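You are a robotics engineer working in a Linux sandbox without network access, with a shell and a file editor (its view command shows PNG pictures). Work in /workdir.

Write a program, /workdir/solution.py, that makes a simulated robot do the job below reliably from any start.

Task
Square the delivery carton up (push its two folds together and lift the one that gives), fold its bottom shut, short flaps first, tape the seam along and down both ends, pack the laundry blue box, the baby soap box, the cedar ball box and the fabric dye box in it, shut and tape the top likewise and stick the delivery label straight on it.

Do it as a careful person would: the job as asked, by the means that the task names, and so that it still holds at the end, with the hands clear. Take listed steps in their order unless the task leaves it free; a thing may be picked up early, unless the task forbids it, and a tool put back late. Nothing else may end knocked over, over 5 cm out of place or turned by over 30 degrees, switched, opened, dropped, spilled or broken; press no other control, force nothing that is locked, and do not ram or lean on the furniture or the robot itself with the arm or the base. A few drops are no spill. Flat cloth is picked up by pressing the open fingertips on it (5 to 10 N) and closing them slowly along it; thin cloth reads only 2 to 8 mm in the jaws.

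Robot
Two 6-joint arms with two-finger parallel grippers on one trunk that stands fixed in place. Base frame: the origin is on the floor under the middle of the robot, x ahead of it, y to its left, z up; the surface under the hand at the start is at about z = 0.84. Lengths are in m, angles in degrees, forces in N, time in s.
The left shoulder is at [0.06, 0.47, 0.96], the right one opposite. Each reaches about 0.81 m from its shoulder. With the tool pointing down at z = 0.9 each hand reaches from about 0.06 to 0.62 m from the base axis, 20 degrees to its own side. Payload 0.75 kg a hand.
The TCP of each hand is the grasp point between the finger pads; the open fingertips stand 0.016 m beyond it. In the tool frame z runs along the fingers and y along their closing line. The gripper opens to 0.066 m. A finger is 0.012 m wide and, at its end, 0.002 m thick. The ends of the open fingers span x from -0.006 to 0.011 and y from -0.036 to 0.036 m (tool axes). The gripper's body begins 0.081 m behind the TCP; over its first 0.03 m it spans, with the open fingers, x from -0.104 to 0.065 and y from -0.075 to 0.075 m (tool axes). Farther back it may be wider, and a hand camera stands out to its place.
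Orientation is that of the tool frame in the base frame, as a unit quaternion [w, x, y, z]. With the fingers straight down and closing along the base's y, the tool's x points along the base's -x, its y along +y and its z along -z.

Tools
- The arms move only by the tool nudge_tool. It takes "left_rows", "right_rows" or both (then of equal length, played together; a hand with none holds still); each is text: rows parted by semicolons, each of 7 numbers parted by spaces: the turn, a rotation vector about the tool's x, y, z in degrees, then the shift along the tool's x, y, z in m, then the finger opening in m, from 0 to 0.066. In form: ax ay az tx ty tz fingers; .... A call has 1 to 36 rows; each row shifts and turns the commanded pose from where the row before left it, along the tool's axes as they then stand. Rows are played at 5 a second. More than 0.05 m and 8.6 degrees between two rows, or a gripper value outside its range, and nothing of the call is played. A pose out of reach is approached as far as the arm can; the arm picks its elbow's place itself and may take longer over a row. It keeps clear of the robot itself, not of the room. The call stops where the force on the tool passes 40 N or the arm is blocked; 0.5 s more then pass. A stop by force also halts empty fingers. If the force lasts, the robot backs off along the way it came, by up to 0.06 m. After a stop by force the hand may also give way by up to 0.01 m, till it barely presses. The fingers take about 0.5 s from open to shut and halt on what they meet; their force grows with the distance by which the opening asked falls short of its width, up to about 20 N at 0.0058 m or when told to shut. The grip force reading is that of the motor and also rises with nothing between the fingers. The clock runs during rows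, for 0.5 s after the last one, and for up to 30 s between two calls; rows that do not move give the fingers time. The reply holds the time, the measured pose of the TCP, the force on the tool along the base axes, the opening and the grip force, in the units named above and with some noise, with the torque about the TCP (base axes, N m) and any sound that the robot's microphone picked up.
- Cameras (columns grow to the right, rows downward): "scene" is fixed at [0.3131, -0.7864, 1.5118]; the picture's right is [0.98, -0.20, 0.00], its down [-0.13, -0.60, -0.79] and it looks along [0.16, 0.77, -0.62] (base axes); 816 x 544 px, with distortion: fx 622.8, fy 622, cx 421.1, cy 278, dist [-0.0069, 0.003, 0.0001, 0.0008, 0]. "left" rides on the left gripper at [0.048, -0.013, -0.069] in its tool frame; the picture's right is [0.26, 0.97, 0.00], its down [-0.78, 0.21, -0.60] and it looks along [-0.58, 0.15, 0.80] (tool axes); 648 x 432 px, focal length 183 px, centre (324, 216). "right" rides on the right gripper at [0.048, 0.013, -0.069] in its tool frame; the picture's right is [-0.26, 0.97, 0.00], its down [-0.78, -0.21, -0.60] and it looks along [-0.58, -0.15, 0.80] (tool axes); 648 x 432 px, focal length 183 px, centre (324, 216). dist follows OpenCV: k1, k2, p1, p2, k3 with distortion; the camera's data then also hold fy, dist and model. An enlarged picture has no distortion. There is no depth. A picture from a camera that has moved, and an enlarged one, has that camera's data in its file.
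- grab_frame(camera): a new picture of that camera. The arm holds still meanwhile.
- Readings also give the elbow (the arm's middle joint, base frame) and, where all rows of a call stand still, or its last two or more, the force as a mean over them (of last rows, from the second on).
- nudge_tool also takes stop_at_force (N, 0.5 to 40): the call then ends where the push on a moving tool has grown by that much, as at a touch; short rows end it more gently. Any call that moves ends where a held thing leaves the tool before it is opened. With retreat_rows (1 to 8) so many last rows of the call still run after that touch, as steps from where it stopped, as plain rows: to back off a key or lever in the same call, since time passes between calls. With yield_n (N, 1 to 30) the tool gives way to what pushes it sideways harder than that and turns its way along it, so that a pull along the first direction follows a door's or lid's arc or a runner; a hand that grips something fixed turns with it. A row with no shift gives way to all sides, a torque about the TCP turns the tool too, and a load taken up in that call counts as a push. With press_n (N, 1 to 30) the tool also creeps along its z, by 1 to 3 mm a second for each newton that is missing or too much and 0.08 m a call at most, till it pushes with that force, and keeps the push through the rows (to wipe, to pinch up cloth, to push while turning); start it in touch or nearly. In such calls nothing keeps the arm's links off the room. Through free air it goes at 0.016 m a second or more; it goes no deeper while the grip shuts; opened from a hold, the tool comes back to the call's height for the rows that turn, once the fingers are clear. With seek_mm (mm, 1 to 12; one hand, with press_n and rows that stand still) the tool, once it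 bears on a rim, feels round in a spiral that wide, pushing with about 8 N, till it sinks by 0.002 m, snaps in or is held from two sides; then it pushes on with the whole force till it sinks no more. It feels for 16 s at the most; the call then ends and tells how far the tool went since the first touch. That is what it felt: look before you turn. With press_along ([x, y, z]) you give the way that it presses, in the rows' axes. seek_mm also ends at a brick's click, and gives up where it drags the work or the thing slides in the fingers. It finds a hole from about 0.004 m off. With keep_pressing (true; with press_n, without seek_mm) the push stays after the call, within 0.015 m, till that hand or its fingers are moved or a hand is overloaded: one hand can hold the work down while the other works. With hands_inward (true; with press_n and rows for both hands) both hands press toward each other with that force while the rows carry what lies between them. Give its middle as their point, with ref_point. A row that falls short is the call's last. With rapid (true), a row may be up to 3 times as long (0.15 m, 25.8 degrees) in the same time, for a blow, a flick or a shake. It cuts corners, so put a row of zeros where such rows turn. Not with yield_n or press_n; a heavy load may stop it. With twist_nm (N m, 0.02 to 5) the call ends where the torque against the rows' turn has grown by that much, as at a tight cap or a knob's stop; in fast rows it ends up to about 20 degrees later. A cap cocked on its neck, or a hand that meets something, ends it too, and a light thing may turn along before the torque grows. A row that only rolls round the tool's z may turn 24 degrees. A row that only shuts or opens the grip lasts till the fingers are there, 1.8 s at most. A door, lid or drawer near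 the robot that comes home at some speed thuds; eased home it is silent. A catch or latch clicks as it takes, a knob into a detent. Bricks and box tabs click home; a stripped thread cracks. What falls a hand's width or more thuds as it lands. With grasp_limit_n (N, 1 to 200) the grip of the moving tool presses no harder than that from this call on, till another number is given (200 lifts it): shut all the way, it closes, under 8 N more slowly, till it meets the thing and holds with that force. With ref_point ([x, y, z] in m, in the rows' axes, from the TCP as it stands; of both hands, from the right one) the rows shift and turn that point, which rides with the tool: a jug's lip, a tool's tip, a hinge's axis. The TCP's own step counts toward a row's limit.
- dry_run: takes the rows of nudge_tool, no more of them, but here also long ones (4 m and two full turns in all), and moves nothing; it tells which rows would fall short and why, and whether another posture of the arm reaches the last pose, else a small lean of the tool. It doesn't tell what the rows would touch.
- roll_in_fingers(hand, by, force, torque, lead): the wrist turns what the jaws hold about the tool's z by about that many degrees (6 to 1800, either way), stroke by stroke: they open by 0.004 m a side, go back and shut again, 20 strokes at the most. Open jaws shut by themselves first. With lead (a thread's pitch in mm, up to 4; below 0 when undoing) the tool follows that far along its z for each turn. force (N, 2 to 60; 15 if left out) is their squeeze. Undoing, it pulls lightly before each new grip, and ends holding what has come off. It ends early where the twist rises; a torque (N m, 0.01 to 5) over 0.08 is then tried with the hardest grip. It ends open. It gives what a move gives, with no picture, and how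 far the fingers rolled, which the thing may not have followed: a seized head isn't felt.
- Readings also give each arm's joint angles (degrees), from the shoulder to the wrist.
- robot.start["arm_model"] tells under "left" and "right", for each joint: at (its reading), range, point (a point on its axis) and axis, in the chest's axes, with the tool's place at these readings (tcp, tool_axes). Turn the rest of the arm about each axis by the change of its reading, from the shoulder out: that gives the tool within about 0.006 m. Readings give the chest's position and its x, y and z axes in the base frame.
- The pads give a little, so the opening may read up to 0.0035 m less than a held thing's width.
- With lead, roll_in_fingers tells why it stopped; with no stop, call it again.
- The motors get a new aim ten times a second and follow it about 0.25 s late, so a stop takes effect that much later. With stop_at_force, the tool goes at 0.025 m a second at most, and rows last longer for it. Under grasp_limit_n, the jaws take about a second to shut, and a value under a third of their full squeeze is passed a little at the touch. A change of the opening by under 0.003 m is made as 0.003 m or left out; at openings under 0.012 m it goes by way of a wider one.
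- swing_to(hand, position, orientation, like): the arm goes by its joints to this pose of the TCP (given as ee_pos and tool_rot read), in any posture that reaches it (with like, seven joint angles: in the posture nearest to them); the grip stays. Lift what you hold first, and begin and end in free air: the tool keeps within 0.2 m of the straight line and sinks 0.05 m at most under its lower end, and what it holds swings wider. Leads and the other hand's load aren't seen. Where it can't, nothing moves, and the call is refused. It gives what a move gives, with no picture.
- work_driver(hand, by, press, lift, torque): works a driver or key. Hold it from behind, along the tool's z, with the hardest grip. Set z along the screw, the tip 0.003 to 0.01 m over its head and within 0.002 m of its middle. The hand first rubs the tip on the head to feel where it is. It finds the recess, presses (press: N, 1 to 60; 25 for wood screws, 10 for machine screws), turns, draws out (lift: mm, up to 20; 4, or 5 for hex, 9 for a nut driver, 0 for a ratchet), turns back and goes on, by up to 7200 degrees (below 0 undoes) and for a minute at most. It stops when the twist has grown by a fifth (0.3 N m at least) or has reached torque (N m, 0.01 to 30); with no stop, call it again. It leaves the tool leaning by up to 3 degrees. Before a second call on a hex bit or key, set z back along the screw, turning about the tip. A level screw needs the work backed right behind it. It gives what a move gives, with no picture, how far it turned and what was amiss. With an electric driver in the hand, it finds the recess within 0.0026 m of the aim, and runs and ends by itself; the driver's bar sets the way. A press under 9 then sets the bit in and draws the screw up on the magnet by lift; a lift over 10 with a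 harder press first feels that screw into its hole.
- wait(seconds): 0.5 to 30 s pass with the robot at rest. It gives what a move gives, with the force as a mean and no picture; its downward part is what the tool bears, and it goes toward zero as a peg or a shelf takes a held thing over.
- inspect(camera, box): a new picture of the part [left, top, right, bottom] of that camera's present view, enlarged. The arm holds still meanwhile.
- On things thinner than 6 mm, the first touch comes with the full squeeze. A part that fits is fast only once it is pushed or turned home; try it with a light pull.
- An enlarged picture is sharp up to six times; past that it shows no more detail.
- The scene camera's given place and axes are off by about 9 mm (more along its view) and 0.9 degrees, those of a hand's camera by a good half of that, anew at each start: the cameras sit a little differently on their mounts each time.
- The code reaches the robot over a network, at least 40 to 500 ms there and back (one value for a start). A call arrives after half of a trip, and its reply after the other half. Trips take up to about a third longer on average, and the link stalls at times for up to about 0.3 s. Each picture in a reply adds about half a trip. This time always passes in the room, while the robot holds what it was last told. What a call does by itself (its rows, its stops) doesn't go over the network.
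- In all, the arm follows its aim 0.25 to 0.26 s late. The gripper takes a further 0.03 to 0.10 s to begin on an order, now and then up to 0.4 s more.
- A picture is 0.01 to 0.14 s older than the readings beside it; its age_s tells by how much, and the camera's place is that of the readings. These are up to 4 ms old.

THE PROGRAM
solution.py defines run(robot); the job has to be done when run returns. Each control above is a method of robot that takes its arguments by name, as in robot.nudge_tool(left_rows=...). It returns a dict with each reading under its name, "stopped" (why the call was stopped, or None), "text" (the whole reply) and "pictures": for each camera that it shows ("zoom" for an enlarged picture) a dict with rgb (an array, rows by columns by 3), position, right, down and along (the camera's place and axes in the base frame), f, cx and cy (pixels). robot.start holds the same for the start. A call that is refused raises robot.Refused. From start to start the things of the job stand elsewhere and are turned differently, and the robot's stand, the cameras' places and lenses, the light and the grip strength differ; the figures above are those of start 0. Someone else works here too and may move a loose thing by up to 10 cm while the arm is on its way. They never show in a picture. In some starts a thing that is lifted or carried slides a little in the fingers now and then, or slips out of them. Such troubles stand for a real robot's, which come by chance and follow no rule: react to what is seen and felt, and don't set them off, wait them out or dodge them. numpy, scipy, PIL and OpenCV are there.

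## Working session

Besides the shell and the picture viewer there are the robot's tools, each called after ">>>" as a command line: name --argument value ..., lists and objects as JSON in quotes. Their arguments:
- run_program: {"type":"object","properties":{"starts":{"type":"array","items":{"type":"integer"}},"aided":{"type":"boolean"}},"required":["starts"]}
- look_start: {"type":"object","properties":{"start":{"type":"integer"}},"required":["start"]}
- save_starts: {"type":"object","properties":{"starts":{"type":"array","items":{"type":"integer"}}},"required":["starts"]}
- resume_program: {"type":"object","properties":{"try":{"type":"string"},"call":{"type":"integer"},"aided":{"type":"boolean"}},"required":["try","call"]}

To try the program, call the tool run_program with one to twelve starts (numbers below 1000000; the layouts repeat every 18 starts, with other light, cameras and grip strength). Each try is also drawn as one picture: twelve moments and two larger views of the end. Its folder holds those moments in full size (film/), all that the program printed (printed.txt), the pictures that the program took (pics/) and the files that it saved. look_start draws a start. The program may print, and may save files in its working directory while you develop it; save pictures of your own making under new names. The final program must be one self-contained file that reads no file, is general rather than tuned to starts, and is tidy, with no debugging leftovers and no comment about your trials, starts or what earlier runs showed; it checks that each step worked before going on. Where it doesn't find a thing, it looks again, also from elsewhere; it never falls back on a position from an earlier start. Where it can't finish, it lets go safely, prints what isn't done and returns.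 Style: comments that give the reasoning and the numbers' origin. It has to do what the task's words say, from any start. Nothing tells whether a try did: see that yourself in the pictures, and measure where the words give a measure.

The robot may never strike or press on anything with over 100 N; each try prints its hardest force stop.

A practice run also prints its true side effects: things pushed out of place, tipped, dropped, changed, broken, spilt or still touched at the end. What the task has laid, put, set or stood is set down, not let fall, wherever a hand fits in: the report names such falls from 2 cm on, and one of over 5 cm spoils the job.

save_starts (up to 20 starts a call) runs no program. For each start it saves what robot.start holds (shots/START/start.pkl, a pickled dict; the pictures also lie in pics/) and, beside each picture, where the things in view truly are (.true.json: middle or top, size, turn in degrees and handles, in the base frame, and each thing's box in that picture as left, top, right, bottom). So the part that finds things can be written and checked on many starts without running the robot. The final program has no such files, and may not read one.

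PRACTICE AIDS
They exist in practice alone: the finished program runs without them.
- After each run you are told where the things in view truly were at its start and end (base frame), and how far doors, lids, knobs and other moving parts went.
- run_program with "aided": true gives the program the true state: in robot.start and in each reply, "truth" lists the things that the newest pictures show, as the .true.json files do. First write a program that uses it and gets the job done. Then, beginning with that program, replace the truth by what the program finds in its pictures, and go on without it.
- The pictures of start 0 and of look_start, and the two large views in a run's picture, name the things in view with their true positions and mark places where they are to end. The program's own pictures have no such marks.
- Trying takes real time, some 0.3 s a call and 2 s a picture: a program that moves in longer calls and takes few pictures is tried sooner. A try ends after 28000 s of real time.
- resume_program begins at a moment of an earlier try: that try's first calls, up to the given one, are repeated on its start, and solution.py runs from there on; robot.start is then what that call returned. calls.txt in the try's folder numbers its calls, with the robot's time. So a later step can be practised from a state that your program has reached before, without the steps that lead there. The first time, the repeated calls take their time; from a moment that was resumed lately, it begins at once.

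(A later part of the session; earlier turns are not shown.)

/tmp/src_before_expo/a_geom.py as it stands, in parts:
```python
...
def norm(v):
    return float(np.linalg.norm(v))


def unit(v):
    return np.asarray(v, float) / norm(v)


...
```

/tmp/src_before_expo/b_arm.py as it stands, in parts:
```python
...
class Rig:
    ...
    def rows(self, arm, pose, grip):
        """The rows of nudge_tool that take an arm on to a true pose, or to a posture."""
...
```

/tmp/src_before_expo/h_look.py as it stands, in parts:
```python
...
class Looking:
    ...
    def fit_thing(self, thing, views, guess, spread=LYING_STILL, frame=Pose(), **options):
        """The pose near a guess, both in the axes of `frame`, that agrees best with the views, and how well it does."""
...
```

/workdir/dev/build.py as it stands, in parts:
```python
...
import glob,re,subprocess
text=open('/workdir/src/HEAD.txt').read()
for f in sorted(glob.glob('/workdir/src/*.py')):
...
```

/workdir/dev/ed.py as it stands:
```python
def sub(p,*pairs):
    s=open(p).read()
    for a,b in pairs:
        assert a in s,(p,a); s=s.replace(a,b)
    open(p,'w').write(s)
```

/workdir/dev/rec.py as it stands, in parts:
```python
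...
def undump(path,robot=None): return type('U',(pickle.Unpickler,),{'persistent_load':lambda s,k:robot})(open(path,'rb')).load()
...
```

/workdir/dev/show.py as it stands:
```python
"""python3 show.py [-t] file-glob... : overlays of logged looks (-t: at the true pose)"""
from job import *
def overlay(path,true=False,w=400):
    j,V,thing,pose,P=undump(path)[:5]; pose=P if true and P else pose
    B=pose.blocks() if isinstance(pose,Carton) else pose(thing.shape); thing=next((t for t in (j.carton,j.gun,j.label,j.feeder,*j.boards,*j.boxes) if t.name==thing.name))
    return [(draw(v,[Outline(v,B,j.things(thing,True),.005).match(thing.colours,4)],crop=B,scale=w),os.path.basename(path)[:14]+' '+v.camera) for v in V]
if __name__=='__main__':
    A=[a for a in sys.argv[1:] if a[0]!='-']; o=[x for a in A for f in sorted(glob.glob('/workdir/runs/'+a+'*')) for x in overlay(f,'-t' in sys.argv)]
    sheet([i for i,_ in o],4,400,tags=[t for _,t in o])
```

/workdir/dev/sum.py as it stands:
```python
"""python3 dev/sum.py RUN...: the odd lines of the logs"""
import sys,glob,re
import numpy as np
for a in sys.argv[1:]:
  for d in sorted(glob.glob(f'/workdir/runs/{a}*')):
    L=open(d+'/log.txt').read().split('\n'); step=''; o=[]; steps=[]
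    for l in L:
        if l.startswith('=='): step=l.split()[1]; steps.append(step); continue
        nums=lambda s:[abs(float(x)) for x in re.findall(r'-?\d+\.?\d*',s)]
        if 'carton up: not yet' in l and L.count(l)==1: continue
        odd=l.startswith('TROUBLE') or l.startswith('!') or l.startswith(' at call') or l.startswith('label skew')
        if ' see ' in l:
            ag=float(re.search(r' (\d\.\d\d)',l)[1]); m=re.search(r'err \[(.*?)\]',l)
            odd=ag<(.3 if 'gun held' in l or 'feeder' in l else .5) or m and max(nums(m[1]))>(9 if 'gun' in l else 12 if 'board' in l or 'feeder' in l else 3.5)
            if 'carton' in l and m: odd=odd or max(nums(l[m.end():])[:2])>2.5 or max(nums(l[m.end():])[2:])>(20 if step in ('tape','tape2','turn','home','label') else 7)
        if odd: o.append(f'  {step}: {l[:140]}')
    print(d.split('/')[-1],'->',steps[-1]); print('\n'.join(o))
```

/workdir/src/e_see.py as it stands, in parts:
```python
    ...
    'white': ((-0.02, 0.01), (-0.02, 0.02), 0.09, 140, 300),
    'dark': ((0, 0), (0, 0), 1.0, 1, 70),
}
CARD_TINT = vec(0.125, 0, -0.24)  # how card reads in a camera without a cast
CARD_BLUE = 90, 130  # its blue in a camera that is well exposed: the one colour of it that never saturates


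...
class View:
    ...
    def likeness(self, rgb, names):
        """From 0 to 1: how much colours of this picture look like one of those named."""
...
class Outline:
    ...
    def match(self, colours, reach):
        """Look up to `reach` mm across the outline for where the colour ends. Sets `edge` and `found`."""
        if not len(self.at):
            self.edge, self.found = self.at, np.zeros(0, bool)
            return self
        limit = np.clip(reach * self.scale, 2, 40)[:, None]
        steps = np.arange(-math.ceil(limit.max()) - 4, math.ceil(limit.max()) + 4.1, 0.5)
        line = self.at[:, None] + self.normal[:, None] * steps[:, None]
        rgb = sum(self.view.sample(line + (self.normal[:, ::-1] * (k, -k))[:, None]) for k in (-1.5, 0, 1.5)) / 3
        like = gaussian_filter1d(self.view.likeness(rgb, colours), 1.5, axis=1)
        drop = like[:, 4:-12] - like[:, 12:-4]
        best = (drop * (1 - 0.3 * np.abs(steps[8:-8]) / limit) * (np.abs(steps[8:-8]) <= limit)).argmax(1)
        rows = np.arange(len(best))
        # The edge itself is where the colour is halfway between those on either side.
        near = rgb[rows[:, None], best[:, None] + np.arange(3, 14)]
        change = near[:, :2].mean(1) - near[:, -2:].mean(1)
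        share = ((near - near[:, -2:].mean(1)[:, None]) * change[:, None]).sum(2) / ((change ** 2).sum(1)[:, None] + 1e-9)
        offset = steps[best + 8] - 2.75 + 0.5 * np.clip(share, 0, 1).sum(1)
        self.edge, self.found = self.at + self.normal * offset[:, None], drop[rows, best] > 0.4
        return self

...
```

>>> run_program --starts '[1002,158,142,131,132,112]' --aided true

```text
start 1002: the program ran to its end; ended at 1121 s after 824 calls; force stops 0; side effects: none; picture: runs/124_start1002/film.png
truly, at the start (base frame, m): laundry blue box middle [0.435, 0.2, 0.869], turned -90.0 degrees; delivery carton inside top [0.4, -0.115, 0.918], turned -90.0 degrees; baby soap box middle [0.435, 0.09, 0.868], turned -90.0 degrees; cedar ball box middle [0.35, 0.2, 0.87], turned -90.0 degrees; fabric dye box middle [0.35, 0.09, 0.867], turned -90.0 degrees; delivery label middle [0.56, 0.145, 0.926], turned -90.0 degrees; delivery carton left bottom flap middle [0.36, -0.08, 0.848], turned to 0.0 degrees (shut 90.0, open 0.0); delivery carton front bottom flap middle [0.356, -0.115, 0.842], turned to 0.0 degrees (shut 90.0, open 0.0); delivery carton back bottom flap middle [0.356, -0.265, 0.851], turned to 0.0 degrees (shut 90.0, open 0.0); delivery carton left wall middle [0.445, -0.08, 0.848], turned to 2.0 degrees (shut 90.0, open 0.0); delivery carton right bottom flap middle [0.36, -0.3, 0.844], turned to -0.0 degrees (shut 90.0, open 0.0); delivery carton back wall middle [0.445, -0.265, 0.851], turned to 178.0 degrees (shut 90.0, open 0.0); delivery carton right wall middle [0.445, -0.3, 0.844], turned to 2.0 degrees (shut 90.0, open 0.0); delivery carton left top flap middle [0.53, -0.08, 0.848], turned to 0.0 degrees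 (shut 90.0, open 0.0); delivery carton front top flap middle [0.534, -0.115, 0.842], turned to 0.0 degrees (shut 90.0, open 0.0); delivery carton back top flap middle [0.534, -0.265, 0.851], turned to 0.0 degrees (shut 90.0, open 0.0)
truly, at the end (base frame, m): delivery carton middle [0.281, -0.177, 0.892], turned 134.0 degrees; delivery label middle [0.317, -0.15, 0.945], turned -134.0 degrees; red tape gun middle [0.469, -0.477, 0.88], turned -4.0 degrees; tape gun board middle [0.469, -0.479, 0.845], turned -94.0 degrees; delivery carton left wall middle [0.412, -0.202, 0.892], turned to 87.9 degrees (shut 90.0, open 0.0); delivery carton left top flap middle [0.385, -0.176, 0.939], turned to 89.9 degrees (shut 90.0, open 0.0); delivery carton front top flap middle [0.309, -0.15, 0.943], turned to 90.2 degrees (shut 90.0, open 0.0)
truly, parts that move: delivery carton left bottom flap turns from 90 (shut) to 0 (open) degrees: 0 at the start, 0 to 148.9 on the way, 89.7 at the end; delivery carton front bottom flap turns from 90 (shut) to 0 (open) degrees: 0 at the start, -0.1 to 90.4 on the way, 90 at the end; delivery carton back bottom flap turns from 90 (shut) to 0 (open) degrees: 0 at the start, 0 to 90.5 on the way, 90 at the end; delivery carton left wall turns from 90 (shut) to 0 (open) degrees: 2 at the start, 2 to 132.1 on the way, 87.9 at the end; delivery carton right bottom flap turns from 90 (shut) to 0 (open) degrees: -0 at the start, -0 to 156.6 on the way, 89.7 at the end; delivery carton back wall turns from 90 (shut) to 0 (open) degrees: 178 at the start, 47.9 to 178 on the way, 92.1 at the end; delivery carton right wall turns from 90 (shut) to 0 (open) degrees: 2 at the start, 2 to 88.2 on the way, 87.9 at the end; delivery carton left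 top flap turns from 90 (shut) to 0 (open) degrees: 0 at the start, 0 to 109.1 on the way, 89.9 at the end

start 158: the program ran to its end; ended at 1083 s after 760 calls; force stops 0; side effects: none; picture: runs/124_start158/film.png
truly, at the start (base frame, m): delivery carton middle [0.495, -0.165, 0.842], turned -90.0 degrees; laundry blue box middle [0.485, 0.143, 0.869], turned -91.0 degrees; delivery carton inside top [0.45, -0.165, 0.918], turned -90.0 degrees; baby soap box middle [0.483, 0.033, 0.868], turned -91.0 degrees; cedar ball box middle [0.4, 0.145, 0.87], turned -91.0 degrees; fabric dye box middle [0.398, 0.035, 0.867], turned -91.0 degrees; delivery label middle [0.609, 0.086, 0.926], turned -91.0 degrees; delivery carton left bottom flap middle [0.41, -0.13, 0.848], turned to 0.0 degrees (shut 90.0, open 0.0); delivery carton front bottom flap middle [0.406, -0.165, 0.842], turned to 0.0 degrees (shut 90.0, open 0.0); delivery carton back bottom flap middle [0.406, -0.315, 0.851], turned to 0.0 degrees (shut 90.0, open 0.0); delivery carton left wall middle [0.495, -0.13, 0.848], turned to 2.0 degrees (shut 90.0, open 0.0); delivery carton back wall middle [0.495, -0.315, 0.851], turned to 178.0 degrees (shut 90.0, open 0.0); delivery carton left top flap middle [0.58, -0.13, 0.848], turned to 0.0 degrees (shut 90.0, open 0.0); delivery carton front top flap middle [0.584, -0.165, 0.842], turned to 0.0 degrees (shut 90.0, open 0.0); delivery carton back top flap middle [0.584, -0.315, 0.851], turned to 0.0 degrees (shut 90.0, open 0.0); goods board middle [0.529, 0.088, 0.845], turned -91.0 degrees
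truly, at the end (base frame, m): delivery carton middle [0.329, -0.226, 0.892], turned 132.0 degrees; delivery label middle [0.364, -0.195, 0.945], turned -136.0 degrees; red tape gun middle [0.518, -0.517, 0.88], turned 0.0 degrees; tape gun board middle [0.52, -0.519, 0.845], turned -90.0 degrees; delivery carton front top flap middle [0.357, -0.2, 0.943], turned to 90.1 degrees (shut 90.0, open 0.0); delivery carton back top flap middle [0.41, -0.143, 0.943], turned to 90.1 degrees (shut 90.0, open 0.0)
truly, parts that move: delivery carton left bottom flap turns from 90 (shut) to 0 (open) degrees: 0 at the start, 0 to 153.2 on the way, 89.7 at the end; delivery carton front bottom flap turns from 90 (shut) to 0 (open) degrees: 0 at the start, -0.1 to 90.4 on the way, 90 at the end; delivery carton back bottom flap turns from 90 (shut) to 0 (open) degrees: 0 at the start, 0 to 90.3 on the way, 90 at the end; delivery carton left wall turns from 90 (shut) to 0 (open) degrees: 2 at the start, 2 to 132.8 on the way, 87.4 at the end; delivery carton back wall turns from 90 (shut) to 0 (open) degrees: 178 at the start, 47.2 to 178 on the way, 92.6 at the end; delivery carton left top flap turns from 90 (shut) to 0 (open) degrees: 0 at the start, 0 to 111.1 on the way, 89.8 at the end; delivery carton front top flap turns from 90 (shut) to 0 (open) degrees: 0 at the start, -61.4 to 90.3 on the way, 90.1 at the end; delivery carton back top flap turns from 90 (shut) to 0 (open) degrees: 0 at the start, -67.6 to 90.5 on the way, 90.1 at the end

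start 142: the program ran to its end; ended at 1114 s after 752 calls; force stops 0; side effects: none; picture: runs/124_start142/film.png
truly, at the start (base frame, m): laundry blue box middle [0.432, 0.196, 0.869], turned -92.0 degrees; delivery carton inside top [0.4, -0.115, 0.918], turned -90.0 degrees; baby soap box middle [0.427, 0.086, 0.868], turned -92.0 degrees; cedar ball box middle [0.347, 0.199, 0.87], turned -92.0 degrees; fabric dye box middle [0.342, 0.089, 0.867], turned -92.0 degrees; delivery label middle [0.554, 0.136, 0.926], turned -92.0 degrees; delivery carton front bottom flap middle [0.356, -0.115, 0.842], turned to 0.0 degrees (shut 90.0, open 0.0); delivery carton back bottom flap middle [0.356, -0.265, 0.851], turned to 0.0 degrees (shut 90.0, open 0.0); delivery carton left bottom flap middle [0.36, -0.08, 0.848], turned to 0.0 degrees (shut 90.0, open 0.0); delivery carton right bottom flap middle [0.36, -0.3, 0.844], turned to -0.0 degrees (shut 90.0, open 0.0); delivery carton back wall middle [0.445, -0.265, 0.851], turned to 178.0 degrees (shut 90.0, open 0.0); delivery carton left wall middle [0.445, -0.08, 0.848], turned to 2.0 degrees (shut 90.0, open 0.0); delivery carton right wall middle [0.445, -0.3, 0.844], turned to 2.0 degrees (shut 90.0, open 0.0); delivery carton front top flap middle [0.534, -0.115, 0.842], turned to 0.0 degrees (shut 90.0, open 0.0); delivery carton left top flap middle [0.53, -0.08, 0.848], turned to 0.0 degrees (shut 90.0, open 0.0); delivery carton back top flap middle [0.534, -0.265, 0.851], turned to 0.0 degrees (shut 90.0, open 0.0)
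truly, at the end (base frame, m): delivery carton middle [0.282, -0.179, 0.892], turned 135.0 degrees; delivery label middle [0.318, -0.152, 0.945], turned -133.0 degrees; red tape gun middle [0.462, -0.469, 0.88], turned 1.0 degrees; tape gun board middle [0.463, -0.471, 0.845], turned -90.0 degrees; delivery carton left top flap middle [0.386, -0.176, 0.939], turned to 89.8 degrees (shut 90.0, open 0.0); delivery carton left wall middle [0.414, -0.202, 0.892], turned to 88.3 degrees (shut 90.0, open 0.0); delivery carton front top flap middle [0.309, -0.152, 0.943], turned to 90.1 degrees (shut 90.0, open 0.0)
truly, parts that move: delivery carton front bottom flap turns from 90 (shut) to 0 (open) degrees: 0 at the start, -0.1 to 90.4 on the way, 90 at the end; delivery carton back bottom flap turns from 90 (shut) to 0 (open) degrees: 0 at the start, 0 to 90.5 on the way, 90 at the end; delivery carton left bottom flap turns from 90 (shut) to 0 (open) degrees: 0 at the start, 0 to 152.4 on the way, 89.7 at the end; delivery carton right bottom flap turns from 90 (shut) to 0 (open) degrees: -0 at the start, -0 to 149.9 on the way, 89.7 at the end; delivery carton back wall turns from 90 (shut) to 0 (open) degrees: 178 at the start, 47.2 to 178 on the way, 91.7 at the end; delivery carton left wall turns from 90 (shut) to 0 (open) degrees: 2 at the start, 2 to 132.8 on the way, 88.3 at the end; delivery carton right wall turns from 90 (shut) to 0 (open) degrees: 2 at the start, 2 to 132.8 on the way, 88.3 at the end; delivery carton front top flap turns from 90 (shut) to 0 (open) degrees: 0 at the start, -60.3 to 90.3 on the way, 90.1 at the end

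start 131: the program ran to its end; ended at 1114 s after 796 calls; force stops 0; side effects: none; picture: runs/124_start131/film.png
truly, at the start (base frame, m): delivery carton middle [0.445, -0.065, 0.842], turned -90.0 degrees; laundry blue box middle [0.435, 0.25, 0.869], turned -90.0 degrees; delivery carton inside top [0.4, -0.065, 0.918], turned -90.0 degrees; baby soap box middle [0.435, 0.14, 0.868], turned -90.0 degrees; cedar ball box middle [0.35, 0.25, 0.87], turned -90.0 degrees; fabric dye box middle [0.35, 0.14, 0.867], turned -90.0 degrees; delivery label middle [0.56, 0.195, 0.926], turned -90.0 degrees; delivery carton front bottom flap middle [0.356, -0.065, 0.842], turned to 0.0 degrees (shut 90.0, open 0.0); delivery carton left bottom flap middle [0.36, -0.03, 0.848], turned to 0.0 degrees (shut 90.0, open 0.0); goods board middle [0.48, 0.195, 0.845], turned -90.0 degrees; delivery carton back bottom flap middle [0.356, -0.215, 0.851], turned to 0.0 degrees (shut 90.0, open 0.0); label feeder middle [0.586, 0.195, 0.888], turned -90.0 degrees; delivery carton left wall middle [0.445, -0.03, 0.848], turned to 2.0 degrees (shut 90.0, open 0.0); delivery carton back wall middle [0.445, -0.215, 0.851], turned to 178.0 degrees (shut 90.0, open 0.0); delivery carton left top flap middle [0.53, -0.03, 0.848], turned to 0.0 degrees (shut 90.0, open 0.0); delivery carton front top flap middle [0.534, -0.065, 0.842], turned to 0.0 degrees (shut 90.0, open 0.0)
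truly, at the end (base frame, m): delivery carton middle [0.279, -0.175, 0.892], turned 134.0 degrees; delivery label middle [0.31, -0.146, 0.945], turned -135.0 degrees; red tape gun middle [0.475, -0.429, 0.88], turned -2.0 degrees; tape gun board middle [0.477, -0.432, 0.845], turned -93.0 degrees; delivery carton left wall middle [0.41, -0.199, 0.892], turned to 87.4 degrees (shut 90.0, open 0.0); delivery carton front top flap middle [0.307, -0.148, 0.943], turned to 90.2 degrees (shut 90.0, open 0.0)
truly, parts that move: delivery carton front bottom flap turns from 90 (shut) to 0 (open) degrees: 0 at the start, -0.1 to 90.4 on the way, 90 at the end; delivery carton left bottom flap turns from 90 (shut) to 0 (open) degrees: 0 at the start, 0 to 155.7 on the way, 89.8 at the end; delivery carton back bottom flap turns from 90 (shut) to 0 (open) degrees: 0 at the start, 0 to 90.4 on the way, 90 at the end; delivery carton left wall turns from 90 (shut) to 0 (open) degrees: 2 at the start, 2 to 132.1 on the way, 87.4 at the end; delivery carton back wall turns from 90 (shut) to 0 (open) degrees: 178 at the start, 47.9 to 178 on the way, 92.6 at the end; delivery carton left top flap turns from 90 (shut) to 0 (open) degrees: 0 at the start, 0 to 108.1 on the way, 89.9 at the end; delivery carton front top flap turns from 90 (shut) to 0 (open) degrees: 0 at the start, -60.3 to 90.3 on the way, 90.2 at the end; delivery carton back top flap turns from 90 (shut) to 0 (open) degrees: 0 at the start, -69.2 to 90.4 on the way, 90.1 at the end

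start 132: the program ran to its end; ended at 1094 s after 750 calls; force stops 0; side effects: none; picture: runs/124_start132/film.png
truly, at the start (base frame, m): delivery carton middle [0.445, -0.015, 0.842], turned -90.0 degrees; laundry blue box middle [0.437, 0.286, 0.869], turned -88.0 degrees; delivery carton inside top [0.4, -0.015, 0.918], turned -90.0 degrees; baby soap box middle [0.439, 0.177, 0.868], turned -88.0 degrees; cedar ball box middle [0.352, 0.284, 0.87], turned -88.0 degrees; fabric dye box middle [0.354, 0.174, 0.867], turned -88.0 degrees; delivery label middle [0.563, 0.235, 0.926], turned -88.0 degrees; delivery carton front bottom flap middle [0.356, -0.015, 0.842], turned to 0.0 degrees (shut 90.0, open 0.0); delivery carton left bottom flap middle [0.36, 0.02, 0.848], turned to 0.0 degrees (shut 90.0, open 0.0); goods board middle [0.483, 0.233, 0.845], turned -88.0 degrees; delivery carton back bottom flap middle [0.356, -0.165, 0.851], turned to 0.0 degrees (shut 90.0, open 0.0); label feeder middle [0.589, 0.236, 0.888], turned -88.0 degrees; delivery carton left wall middle [0.445, 0.02, 0.848], turned to 2.0 degrees (shut 90.0, open 0.0); delivery carton right bottom flap middle [0.36, -0.2, 0.844], turned to -0.0 degrees (shut 90.0, open 0.0); delivery carton back wall middle [0.445, -0.165, 0.851], turned to 178.0 degrees (shut 90.0, open 0.0); delivery carton right wall middle [0.445, -0.2, 0.844], turned to 2.0 degrees (shut 90.0, open 0.0)
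truly, at the end (base frame, m): delivery carton middle [0.283, -0.15, 0.892], turned 133.0 degrees; delivery label middle [0.317, -0.124, 0.945], turned -136.0 degrees; red tape gun middle [0.475, -0.379, 0.88], turned 2.0 degrees; tape gun board middle [0.477, -0.381, 0.845], turned -89.0 degrees; delivery carton left wall middle [0.414, -0.177, 0.892], turned to 88.1 degrees (shut 90.0, open 0.0); delivery carton left top flap middle [0.387, -0.15, 0.939], turned to 89.8 degrees (shut 90.0, open 0.0); goods board middle [0.483, 0.233, 0.845], turned -88.0 degrees
truly, parts that move: delivery carton front bottom flap turns from 90 (shut) to 0 (open) degrees: 0 at the start, -1.7 to 90.4 on the way, 90 at the end; delivery carton left bottom flap turns from 90 (shut) to 0 (open) degrees: 0 at the start, 0 to 153.4 on the way, 89.7 at the end; delivery carton back bottom flap turns from 90 (shut) to 0 (open) degrees: 0 at the start, 0 to 90.4 on the way, 90.1 at the end; delivery carton left wall turns from 90 (shut) to 0 (open) degrees: 2 at the start, 2 to 133.2 on the way, 88.1 at the end; delivery carton right bottom flap turns from 90 (shut) to 0 (open) degrees: -0 at the start, -0 to 151.7 on the way, 89.7 at the end; delivery carton back wall turns from 90 (shut) to 0 (open) degrees: 178 at the start, 46.8 to 178 on the way, 91.9 at the end; delivery carton right wall turns from 90 (shut) to 0 (open) degrees: 2 at the start, 2 to 88.9 on the way, 88.1 at the end; delivery carton left top flap turns from 90 (shut) to 0 (open) degrees: 0 at the start, 0 to 111.3 on the way, 89.8 at the end

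start 112: the program ran to its end; ended at 1139 s after 759 calls; force stops 0; side effects: none; picture: runs/124_start112/film.png
truly, at the start (base frame, m): delivery carton middle [0.545, -0.165, 0.842], turned -90.0 degrees; laundry blue box middle [0.535, 0.15, 0.869], turned -90.0 degrees; delivery carton inside top [0.5, -0.165, 0.918], turned -90.0 degrees; baby soap box middle [0.535, 0.04, 0.868], turned -90.0 degrees; cedar ball box middle [0.45, 0.15, 0.87], turned -90.0 degrees; fabric dye box middle [0.45, 0.04, 0.867], turned -90.0 degrees; delivery label middle [0.66, 0.095, 0.926], turned -90.0 degrees; delivery carton front bottom flap middle [0.456, -0.165, 0.842], turned to 0.0 degrees (shut 90.0, open 0.0); delivery carton back bottom flap middle [0.456, -0.315, 0.851], turned to 0.0 degrees (shut 90.0, open 0.0); delivery carton left bottom flap middle [0.46, -0.13, 0.848], turned to 0.0 degrees (shut 90.0, open 0.0); delivery carton left wall middle [0.545, -0.13, 0.848], turned to 2.0 degrees (shut 90.0, open 0.0); delivery carton back wall middle [0.545, -0.315, 0.851], turned to 178.0 degrees (shut 90.0, open 0.0); delivery carton left top flap middle [0.63, -0.13, 0.848], turned to 0.0 degrees (shut 90.0, open 0.0); delivery carton front top flap middle [0.634, -0.165, 0.842], turned to 0.0 degrees (shut 90.0, open 0.0); delivery carton back top flap middle [0.634, -0.315, 0.851], turned to 0.0 degrees (shut 90.0, open 0.0); red tape gun middle [0.565, -0.543, 0.88], turned 1.0 degrees
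truly, at the end (base frame, m): delivery carton middle [0.379, -0.222, 0.892], turned 131.0 degrees; delivery label middle [0.412, -0.198, 0.945], turned -138.0 degrees; red tape gun middle [0.563, -0.542, 0.88], turned 1.0 degrees; tape gun board middle [0.565, -0.545, 0.845], turned -89.0 degrees; delivery carton left top flap middle [0.482, -0.226, 0.939], turned to 89.8 degrees (shut 90.0, open 0.0); delivery carton front top flap middle [0.408, -0.197, 0.943], turned to 90.1 degrees (shut 90.0, open 0.0); delivery carton left wall middle [0.508, -0.254, 0.892], turned to 87.4 degrees (shut 90.0, open 0.0); delivery carton back top flap middle [0.462, -0.142, 0.943], turned to 90.0 degrees (shut 90.0, open 0.0)
truly, parts that move: delivery carton front bottom flap turns from 90 (shut) to 0 (open) degrees: 0 at the start, -0.1 to 90.4 on the way, 90.1 at the end; delivery carton back bottom flap turns from 90 (shut) to 0 (open) degrees: 0 at the start, -2.2 to 90.5 on the way, 90 at the end; delivery carton left bottom flap turns from 90 (shut) to 0 (open) degrees: 0 at the start, 0 to 157.3 on the way, 89.7 at the end; delivery carton left wall turns from 90 (shut) to 0 (open) degrees: 2 at the start, 2 to 132.6 on the way, 87.4 at the end; delivery carton back wall turns from 90 (shut) to 0 (open) degrees: 178 at the start, 47.4 to 178 on the way, 92.6 at the end; delivery carton left top flap turns from 90 (shut) to 0 (open) degrees: 0 at the start, 0 to 113.4 on the way, 89.8 at the end; delivery carton front top flap turns from 90 (shut) to 0 (open) degrees: 0 at the start, -59.8 to 90.3 on the way, 90.1 at the end; delivery carton back top flap turns from 90 (shut) to 0 (open) degrees: 0 at the start, -62 to 90.5 on the way, 90 at the end
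```

```bash
cd /workdir && python3 dev/sum.py 124 && grep -h "^tape \|^packed" runs/124*/log.txt | tr '\n' ';' | cut -c1-2500
```

```text
124_start1002 -> finished
  pack1: [372] see laundry 0.53 err [-3.9 1.4 0.1] yaw 0.1
  pack1: [374] see laundry 0.66 err [-3.8 1.6 0.4] yaw 0.0
  pack1: [382] see laundry held 0.86 err [-4.1 1.2 -0.5] yaw -0.3 tilt 10
  pack3: [450] see cedar 0.50 err [-3.8 1.2 0. ] yaw 0.4
  pack3: [455] see cedar 0.50 err [-3.9 0.9 0.1] yaw 0.2
  pack3: [460] see cedar 0.48 err [-3.8 1. 0.1] yaw 0.2
  pack3: [465] see cedar 0.48 err [-3.9 0.7 0.1] yaw 0.1
  pack3: ! pack the cedar ball box: the cedar ball box does not stay where it was seen
  pack3:  at call 468 pick_box:77 < pack:173 < <lambda>:39 < attempt:81
  pack3: ! pack the cedar ball box: not yet
  pack3: [477] see cedar 0.50 err [-3.9 0.9 0.1] yaw 0.2
  pack3: [482] see cedar 0.46 err [-3.6 1. 0.1] yaw 0.1
  pack3: [487] see cedar 0.46 err [-3.8 1. 0.1] yaw 0.2
  pack3: [492] see cedar 0.48 err [-3.7 0.8 0.1] yaw 0.1
  pack3: ! pack the cedar ball box: the cedar ball box does not stay where it was seen
  pack3:  at call 495 pick_box:77 < pack:173 < <lambda>:39 < attempt:81
  pack3: ! pack the cedar ball box: not yet
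  pack3: [504] see cedar 0.51 err [-3.8 0.8 0.1] yaw 0.2
  pack3: [509] see cedar 0.78 err [-4. 1.3 0.3] yaw 0.2
  pack3: [520] see cedar held 0.85 err [-4.2 0.2 -1.1] yaw -0.1 tilt 9
  pack4: [551] see fabric 0.62 err [-0.8 0.4 3.9] yaw 3.9
  pack4: [553] see fabric 0.45 err [-3.2 0.2 -0. ] yaw 0.2
  pack4: [556] see fabric 0.63 err [-1. 0.8 3.9] yaw 4.8
  pack4: [561] see fabric 0.73 err [-3.7 0.4 0.1] yaw 0.1
  pack4: [569] see fabric held 0.89 err [-3.8 0.8 -0.5] yaw -0.1 tilt 10
  label: [784] see label 0.61 err [-3.6 2.5 0.1] yaw -0.2
  label: label skew 2.223019223454571
124_start112 -> finished
  crease: ! crease the short bottom flaps: not yet
  crease: [147] see carton 0.74 [437 -165 967] s 117 sh 93 [0 89 -2 89] err [0.9 0.5 0.4] 0.1 0.1 [0 -1 0 -8]
  label: label skew 1.1952513153424036
124_start131 -> finished
  pack4: [530] see fabric 0.79 err [-9.3 0.7 -0.3] yaw -1.8
  pack4: [533] see fabric 0.49 err [-3.1 0.2 4. ] yaw -0.4
  pack4: [535] see fabric 0.67 err [-3.9 -0.7 4. ] yaw 0.4
  label: label skew 0.4090912200225034
124_start132 -> finished
  tape: [260] see carton 0.89 [374 -152 970] s 122 sh 91 [90 90 85 90] err [-2.1 -1.5 3.9] -0.5 -1.4 [0 0 -6 0]
  label: label skew 1.0315902628359481
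124_start142 -> finished
  label: label skew 1.6825056220743022
124_start158 -> finished
  tape: [218] see carton 0.86 [417 -180 965] s 119 sh 94 [90 90 85 90] err [3.9 -0.7 -1.4] 0.2 1.2 [0 -2 -5 0]
  tape: [229] see carton 0.82 [417 -180 964] s 119 sh 93 [86 90 87 90] err [4.1 -1.3 -1.9] 0.1 0.6 [-4 -2 -3 0]
  tape: [239] see carton 0.71 [414 -181 966] s 119 sh 93 [90 89 89 90] err [7.8 -10.3 -6.6] -0.0 0.8 [0 -3 -1 0]
  tape: [246] see carton 0.88 [418 -179 964] s 119 sh 94 [90 90 90 90] err [4.6 -1. -2. ] 0.1 1.4 [0 -2 0 0]
  label: label skew 1.6585790290604905
tape [13. 14.] [20. 21.] [22. 22.];packed laundry blue box 0.6972789115646258;packed baby soap box 0.7676630434782609;packed cedar ball box 0.6679975429975431;packed fabric dye box 0.7291666666666667;tape [11. 12.] [13. 21.] [23. 25.];tape [13. 13.] [18. 21.] [21. 22.];packed laundry blue box 0.6377551020408163;packed baby soap box 0.7880434782608696;packed cedar ball box 0.6603194103194103;packed fabric dye box 0.5776515151515151;tape [9. 9.] [18. 21.] [29. 29.];tape [11. 15.] [19. 22.] [23. 24.];packed laundry blue box 0.6122448979591837;packed baby soap box 0.7472826086956522;packed cedar ball box 0.7217444717444719;packed fabric dye box 0.7575757575757576;tape [9. 10.] [21. 23.] [26. 27.];tape [13. 14.] [20. 21.] [24. 24.];packed laundry blue box 0.6462585034013605;packed baby soap box 0.7744565217391305;packed cedar ball box 0.6987100737100738;packed fabric dye box 0.7196969696969697;tape [9. 10.] [19. 22.] [25. 26.];tape [13. 15.] [20. 22.] [22. 23.];packed laundry blue box 0.6547619047619047;packed baby soap box 0.7676630434782609;packed cedar ball box 0.7447788697788699;packed fabric dye box 0.8238636363636365;tape [10. 11.] [19. 21.] [24. 26.];tape [12. 15.] [12. 21.] [20. 21.];packed laundry blue box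 0.6802721088435374;packed baby soap box 0.7472826086956522;packed cedar ball box 0.8753071253071254;packed fabric dye box 0.6912878787878788;tape [8. 9.] [19. 21.] [25. 26.];
```

```bash
cd /workdir/dev && ls ../runs/124_start1002/looks | grep -E "^(37|44|45|55)" | tr '\n' ' '; python3 show.py "124_start1002/looks/44[5-9]_cedar" "124_start1002/looks/450_cedar" "124_start1002/looks/372_laundry" "124_start1002/looks/551_fabric" "124_start1002/looks/553_fabric" "124_start131/looks/530_fabric" "124_start131/looks/533_fabric" "124_start131/looks/535_fabric"; sed -n 55,92p ../src/p_pack.py
```

```text
370_carton.pkl 372_laundry_blue_box.pkl 374_laundry_blue_box.pkl 448_carton.pkl 450_cedar_ball_box.pkl 453_cedar_ball_box.pkl 455_cedar_ball_box.pkl 458_cedar_ball_box.pkl 551_fabric_dye_box.pkl 553_fabric_dye_box.pkl 556_fabric_dye_box.pkl 558_fabric_dye_box.pkl                 options.append((1000 * min(gap, 0.01) - abs(skew) / 6 - abs(bank) / 3 - abs(dip - 50) / 6
                                - 500 * max(0, max(map(left.stretch, way)) - REACH), frame, pose, course[0]))
        if not options:
            raise Trouble(f'the {box.name} is out of reach')
        _, box.pose, pose, like = max(options, key=lambda option: option[0])
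        return pose, like

    def pick_box(self, box):
        rig, left = self.rig, self.left
        for _ in range(4):
            pose, like = self.box_grip(box)
            self.travel(left, pose + 0.07 * Z, OPEN, like)
            grip = box.pose.inv() * pose
            if self.stays(box, left):
                pose = box.pose * grip
                rig.move({left: pose + 0.03 * Z}, speed=0.1)
                rig.settle(left)
                if self.stays(box, left, 0.006):
                    break
                rig.move({left: pose + 0.07 * Z})
            self.find_box(box)
        else:
            raise Trouble(f'the {box.name} does not stay where it was seen')
        rig.move({left: pose}, speed=0.05)
        self.grip_box(left, box)
        rig.move({left: pose + 0.07 * Z}, speed=0.08)

    def grip_box(self, arm, box):
        self.rig.move({arm: 0.0}, hold=5, grasp_limit_n=BOX_GRIP)
        if abs(arm.opening - box.size[1]) > 0.008:
            self.rig.move({arm: OPEN})
            raise Trouble(f'the {box.name} is not between the jaws')
        if box.holder:
            self.let_go(box)
        self.carry(arm, box, 0.06)

    def find_box(self, box):
        """Look for a box that has been moved, or has fallen and may have rolled onto another side."""
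```

View /tmp/m.png

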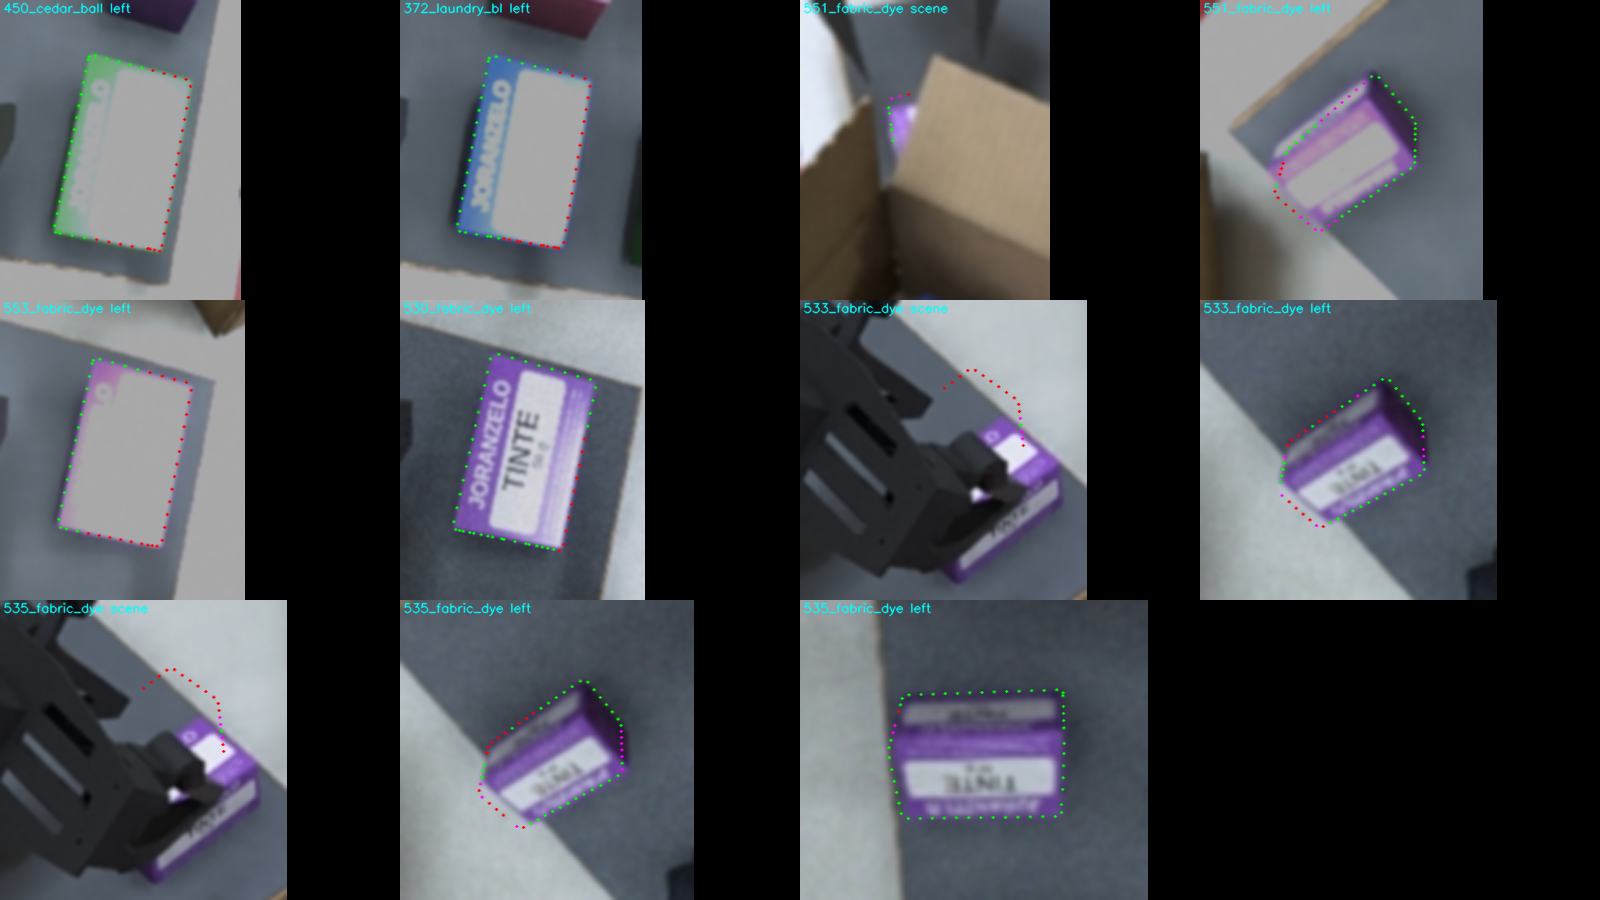

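```bash
cd /workdir/dev && python3 - <<'E'
from ed import sub
S='/workdir/src/'
sub(S+'e_see.py',("""    'dark': ((0, 0), (0, 0), 1.0, 1, 70),
}
""","""    'dark': ((0, 0), (0, 0), 1.0, 1, 70),
    'glare': ((0, 0), (0, 0), 1.0, 145, 400),
}
GLOSSY = {colour for _, colour, _ in GOODS}
"""),
("""        like = gaussian_filter1d(self.view.likeness(rgb, colours), 1.5, axis=1)
        drop = like[:, 4:-12] - like[:, 12:-4]
""","""        # Where glare has bleached a glossy thing, its edge still shows against what is darker.
        choices = [colours, colours + ['glare']] if colours[0] in GLOSSY else [colours]
        like = gaussian_filter1d([self.view.likeness(rgb, names) for names in choices], 1.5)
        drop = (like[..., 4:-12] - like[..., 12:-4]).max(0)
"""))
E
cat > /tmp/bx.py <<'E'
import sys; sys.path.insert(0,'/workdir/dev')
from job import *
import e_see
G=set(e_see.GLOSSY); rng=np.random.default_rng(1); rows=[]
for f in sorted(sum([glob.glob(f'/workdir/runs/{a}*/looks/*_box*.pkl') for a in sys.argv[1:]],[])):
    j,V,thing,pose,P=undump(f)[:5]
    if P is None: continue
    held='held' in f; o=[]
    off=vec(*rng.uniform(-1,1,2),0); off=unit(off)*rng.uniform(.018,.06)
    for g in (set(),G):
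        e_see.GLOSSY=g
        if held:
            hand=thing.holder.pose; p,a=j.fit_thing(thing,V,thing.in_hand,IN_JAWS*vec(1,1,1,3,1,3),hand); p=hand*p; o+=[a,norm(p.p-P.p)*1000,0]
        else:
            p,a=j.fit_thing(thing,V,pose+vec(.003,-.003,0)); q,b=j.fit_thing(thing,V,pose+off)
            o+=[a,norm(p.p-P.p)*1000,b*(norm(q.p-pose.p)>.008)]
    rows.append([held,len(V),*o])
    if min(o[0],o[3])<.6 or abs(o[1]-o[4])>1.5 or max(o[2],o[5])>.45: print(f[14:],len(V),np.round(o,2))
R=np.array(rows)
for h in (0,1): print('held',h,(R[:,0]==h).sum(),'\n',np.percentile(R[R[:,0]==h,2:],[0,10,50,90,100],axis=0).round(2))
E
time python3 /tmp/bx.py 124 118_start4 118_start5
```

```text
118_start46/looks/496_cedar_ball_box.pkl 1 [1.   1.01 0.54 1.   1.01 0.52]
118_start47/looks/394_baby_soap_box.pkl 1 [1.   1.37 0.52 1.   1.39 0.52]
118_start47/looks/416_baby_soap_box_held.pkl 2 [0.46 2.08 0.   0.46 1.99 0.  ]
118_start47/looks/431_cedar_ball_box.pkl 1 [ 0.   83.78  0.    0.   83.78  0.22]
118_start50/looks/433_baby_soap_box.pkl 1 [1.   2.05 0.54 1.   2.09 0.54]
118_start50/looks/456_baby_soap_box_held.pkl 2 [0.58 1.66 0.   0.62 1.61 0.  ]
118_start53/looks/060_cedar_ball_box.pkl 3 [0.86 1.26 0.49 0.9  1.12 0.49]
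118_start53/looks/399_laundry_blue_box.pkl 1 [ 0.07 49.31  0.09  0.07 49.32  0.09]
118_start53/looks/403_laundry_blue_box.pkl 2 [0.89 4.14 0.64 0.88 4.15 0.65]
118_start53/looks/406_laundry_blue_box.pkl 1 [0.71 0.63 0.5  0.98 0.84 0.5 ]
118_start53/looks/416_laundry_blue_box_held.pkl 2 [0.58 1.55 0.   0.51 8.36 0.  ]
118_start53/looks/484_baby_soap_box_held.pkl 2 [0.57 1.5  0.   0.59 1.48 0.  ]
118_start53/looks/502_cedar_ball_box.pkl 1 [0.77 1.17 0.29 1.   1.48 0.46]
124_start1002/looks/372_laundry_blue_box.pkl 1 [0.53 4.12 0.   1.   4.24 0.  ]
124_start1002/looks/408_baby_soap_box.pkl 1 [0.58 3.36 0.22 0.84 3.51 0.22]
124_start1002/looks/450_cedar_ball_box.pkl 1 [0.5  3.96 0.21 1.   4.06 0.17]
124_start1002/looks/455_cedar_ball_box.pkl 1 [0.5  4.02 0.22 0.98 4.04 0.26]
124_start1002/looks/460_cedar_ball_box.pkl 1 [0.48 3.91 0.24 1.   3.98 0.24]
124_start1002/looks/465_cedar_ball_box.pkl 1 [0.48 3.98 0.15 1.   4.04 0.32]
124_start1002/looks/477_cedar_ball_box.pkl 1 [0.5  3.99 0.35 1.   4.08 0.35]
124_start1002/looks/482_cedar_ball_box.pkl 1 [0.46 3.78 0.26 1.   3.86 0.48]
124_start1002/looks/487_cedar_ball_box.pkl 1 [0.46 3.9  0.45 1.   3.98 0.45]
124_start1002/looks/492_cedar_ball_box.pkl 1 [0.48 3.75 0.   1.   3.79 0.18]
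124_start1002/looks/504_cedar_ball_box.pkl 1 [0.51 3.9  0.   1.   3.99 0.18]
124_start1002/looks/548_fabric_dye_box.pkl 1 [0.5  3.2  0.23 1.   3.38 0.45]
124_start1002/looks/553_fabric_dye_box.pkl 1 [0.45 3.16 0.19 1.   3.4  0.19]
124_start1002/looks/556_fabric_dye_box.pkl 2 [0.58 4.18 0.25 0.61 4.08 0.35]
124_start1002/looks/558_fabric_dye_box.pkl 1 [0.56 3.16 0.   1.   3.3  0.24]
124_start112/looks/367_laundry_blue_box.pkl 1 [0.98 0.76 0.48 1.   1.   0.48]
124_start112/looks/424_baby_soap_box_held.pkl 2 [ 0.53 10.56  0.    0.5  10.58  0.  ]
124_start112/looks/502_fabric_dye_box.pkl 1 [0.67 1.44 0.49 1.   1.68 0.49]
124_start131/looks/436_baby_soap_box.pkl 1 [0.94 1.31 0.39 1.   1.34 0.51]
124_start131/looks/480_cedar_ball_box.pkl 1 [0.95 1.31 0.48 1.   1.26 0.35]
124_start131/looks/533_fabric_dye_box.pkl 2 [0.48 4.98 0.24 0.47 5.02 0.24]
124_start131/looks/540_fabric_dye_box.pkl 1 [1.   1.37 0.58 1.   1.48 0.58]
124_start142/looks/477_fabric_dye_box.pkl 1 [0.7  2.38 0.27 0.98 2.3  0.49]
124_start158/looks/368_laundry_blue_box.pkl 1 [0.57 1.14 0.   1.   1.56 0.  ]
124_start158/looks/435_baby_soap_box_held.pkl 2 [0.52 1.62 0.   0.53 1.52 0.  ]
124_start158/looks/489_fabric_dye_box.pkl 1 [0.57 2.55 0.   1.   2.9  0.39]
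held 0 160 
 [[ 0.    0.32  0.    0.    0.33  0.  ]
 [ 0.57  0.91  0.    0.81  0.94  0.04]
 [ 0.86  1.56  0.22  1.    1.67  0.24]
 [ 1.    4.12  0.4   1.    4.05  0.43]
 [ 1.   83.78  0.64  1.   83.78  0.65]]
held 1 92 
 [[ 0.46  0.83  0.    0.46  0.82  0.  ]
 [ 0.65  1.28  0.    0.65  1.25  0.  ]
 [ 0.85  1.87  0.    0.87  1.9   0.  ]
 [ 0.94  2.76  0.    0.98  2.96  0.  ]
 [ 0.98 10.56  0.    1.   10.58  0.  ]]
real	0m35.804s
user	0m34.830s
sys	0m0.373s
```

```bash
cd /workdir && grep -h "see gun 0\|see gun 1" runs/11[5-8]*/log.txt runs/124*/log.txt | awk '{print $4}' | sort -n | awk '{a[NR]=$1} END{print NR, a[1],a[2],a[3],a[4],a[5],a[int(NR*.05)],a[int(NR/2)]}'; grep -h "see label" runs/11[5-8]*/log.txt runs/124*/log.txt | awk '{print $4}' | sort -n | awk '{a[NR]=$1} END{print NR, a[1],a[2],a[3],a[4],a[5],a[int(NR*.05)],a[int(NR/2)]}'; grep -n "see label" runs/124_start1002/log.txt; sed -n 1,54p src/p_pack.py; sed -n 106,190p src/p_pack.py
```

```text
362 0.49 0.49 0.49 0.51 0.52 0.54 0.73
84 0.61 0.63 0.67 0.72 0.72 0.72 0.97
10:[57] see label 0.75 err [-3.1 -1.7 0. ] yaw 0.1
161:[784] see label 0.61 err [-3.6 2.5 0.1] yaw -0.2
164:[823] see label 1.00 err [-1.3 0.3 0.2] yaw -0.1
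from o_turn import *
# ---------------------------------------------------------------- packing

SPREAD = -39  # where the long flaps rest after spreading
LEAN = 22  # the right hand holds a box leaning this far along it, so that its camera block fits in the carton
BOX_GRIP = 10  # N; both hands squeeze a box at once, and together no harder than one can
FLOOR = 2 * CARD - LID


def right_grip(box):
    """The right tool in a box's axes: deep and near the middle, so that it keeps the box if that slides a little."""
    return tip(vec(0.009, 0, box.size[2] / 2 - 0.021), aim(180, 90 - LEAN))


class Packing:
    def spread_long_flaps(self):
        """The hand is as wide as the carton, so both long flaps are bent outward first, at once for balance.

        A finger's edge lies across each flap's rim and presses toward the crease, so that friction holds it there."""
        carton, rig, left, right = self.carton, self.rig, self.left, self.right

        def at(arm, angle, share, dip):
            if arm is left:
                flap, R, edge = carton.flap(FAR, angle), aim(carton.seam - 207, dip), vec(0.0155, -0.035, -0.008)
            else:
                flap, R, edge = carton.flap(NEAR, angle), aim(carton.seam - 90, 58), vec(0.0155, 0, -0.008)
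            pose = Pose(flap((-0.082 * arm.side, FLAP, -CARD / 2)) - R @ edge, R)
            force = flap.R @ vec(0, -np.interp(-angle, (20, 65), (5, 1)), 0.76 * crease_force(-angle))
            return arm.pressing(pose, force * share)

        dip = next((dip for dip in range(50, 32, -3) if left.stretch(at(left, -45, 1, dip)) < REACH), 32)
        inward = {arm: carton.pose.R[:, 1] * arm.side for arm in rig.arms}
        for arm in (right, left):
            self.travel(arm, at(arm, 0, 0, dip) + 0.025 * Z + 0.004 * inward[arm], OPEN)
        self.carton_stays()
        rig.settle(*rig.arms)
        rig.move({arm: at(arm, 0, 0, dip) + 0.003 * Z for arm in rig.arms}, speed=0.04)
        rig.move({arm: [at(arm, angle, 1, dip) for angle in sweep(0, -58)] for arm in rig.arms}, speed=0.05)
        self.dwell()
        rig.move({arm: [at(arm, angle, 0, dip) + 0.004 * Z for angle in sweep(-58, -30)] + [at(arm, -30, 0, dip) + 0.03 * Z]
                  for arm in rig.arms}, speed=0.08)
        carton.flaps[TOP, [FAR, NEAR]] = SPREAD

    def box_grip(self, box):
        """How the left hand takes the box: by its rear half, with the camera block trailing."""
        left = self.left
        others = self.blocks(without=box)
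        options = []
        for flip, dip, skew, bank in itertools.product((0, 180), (50, 45, 55), (0, 8, -8, 16, -16), (0, 8, -8)):
            frame = box.pose * Pose(R=rot_z(flip))
            pose = tip(frame((-0.014, 0, box.size[2] / 2 - 0.021)), frame.R @ rot_x(bank) @ aim(skew, dip, 180))
            way = [pose + 0.07 * Z, pose + 0.035 * Z, pose]
            for course in left.courses(way):
                gap = min(gap_to(left, q, others) for q in course)

    def handing_place(self, box):
        """Where both hands reach the box: as near the open carton's middle as can be, in case it falls."""
        carton, left, right = self.carton, self.left, self.right
        blocks = self.blocks()
        for along, across, pitch, toward in itertools.product(np.arange(0.03, 0.2, 0.015), (0.015, 0.04), (-10, 0, 12, 25, 40),
                                                              (-85, -78, -95, -65)):
            height = HINGE[1] + FLAP + 0.05 + box.size[0] / 2 * sind(abs(pitch))
            place = Pose(carton.pose((along, across, height)), rot_z(toward) @ rot_y(pitch))
            ways = {left: [place * box.in_hand.inv()], right: [(place * right_grip(box)).ahead(-back) for back in (0, 0.06)]}
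            if all(max(map(arm.stretch, way)) < REACH and any(gap_to(arm, course[0], blocks) > 0.025 for course in arm.courses(way))
                   for arm, way in ways.items()):
                return place
        self.put_box_back(box)

    def put_box_back(self, box):
        self.set_down(box, box.pose, OPEN)
        raise Trouble(f'the {box.name} did not sit well in the left hand')

    def hand_over(self, box):
        """Only the right arm reaches down into the carton, so it takes the box from the left hand."""
        rig, left, right = self.rig, self.left, self.right
        for _ in range(3):
            place, before = self.handing_place(box), box.in_hand
            self.travel(left, place * before.inv())
            rig.settle(left)
            self.travel(right, (place * right_grip(box)).ahead(-0.06), OPEN, like=vec(60, 0, 90, 0, 90, 10))
            if self.see_held(box, self.shots('left', 'right')) and norm(turn_of(before.R.T @ box.in_hand.R)) < 12:
                break
            self.see_held(box, [self.watch(right, place.p, 0.25, 20, 20), *self.shots('left', 'scene')])
        else:
            self.put_box_back(box)
        take = left.pose * box.in_hand * right_grip(box)
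        rig.move({right: take.ahead(-0.035)}, speed=0.06)
        rig.settle(right)
        rig.move({right: take}, speed=0.04)
        self.grip_box(right, box)
        rig.move({left: [OPEN, left.goal - box.pose.R[:, 0] * 0.05, left.goal - box.pose.R[:, 0] * 0.13 + 0.03 * Z]})

    def stow(self, box, end, side):
        """Set the box down in a quarter of the carton. The hand leans toward the middle both ways."""
        carton, rig, right = self.carton, self.rig, self.right

        def at(x, y, height):
            """However the box has swung in the jaws, the hand keeps its lean; the lowest corner is at that height."""
            R = rot_x(18 * side) @ rot_z(90 + 90 * end) @ right_grip(box).R
            corners = box.in_hand(box.parts[0]) @ R.T
            return carton.pose * Pose(vec(x * end, y * side, FLOOR + height) - vec(*corners.mean(0)[:2], corners[:, 2].min()), R)

        self.travel(right, at(0.04, 0.02, 0.1), like=vec(40, 0, 90, 0, 90, -13 + 90 * end))
        self.carton_stays()
        self.see_held(box, self.shots('right', 'left'))
        way = [at(0.04, 0.02, 0.1), at(0.046, 0.027, 0.05)]
        rig.move({right: way[1]}, speed=0.08)
        rig.settle(right)
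        # If the arm is held back, the box stands on one that has fallen in; there is room for that under the lid.
        for y, height in ((0.031, 0.025), (0.034, 0.006)):
            rig.move({right: at(0.046, y, height)}, speed=0.04)
            if right.pose.p[2] > right.goal.p[2] + 0.007:
                rig.move({right: right.pose - 0.002 * Z}, speed=0.04)
                break
        self.let_go(box)
        rig.move({right: float(box.size[1] + 0.008)}, hold=2)
        rig.move({right: way[::-1]}, speed=0.08)

    def pack(self, box, end, side):
        if not box.holder:
            self.pick_box(box)
        if box.holder is self.left:
            self.hand_over(box)
        self.stow(box, end, side)
        self.account_for(box)

    def account_for(self, box):
        """After a box has left the hands: it is in the carton, and needs no place any more, or else on the table."""
        for arm in self.rig.arms:
            self.rig.move({arm: OPEN}, grasp_limit_n=200)
        if self.is_packed(box):
            box.pose = None
        else:
            self.find_box(box)

    def is_packed(self, box):
        """Whether a fifth of a box's top, by its colour, shows within the carton from above."""
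        carton = self.carton
```

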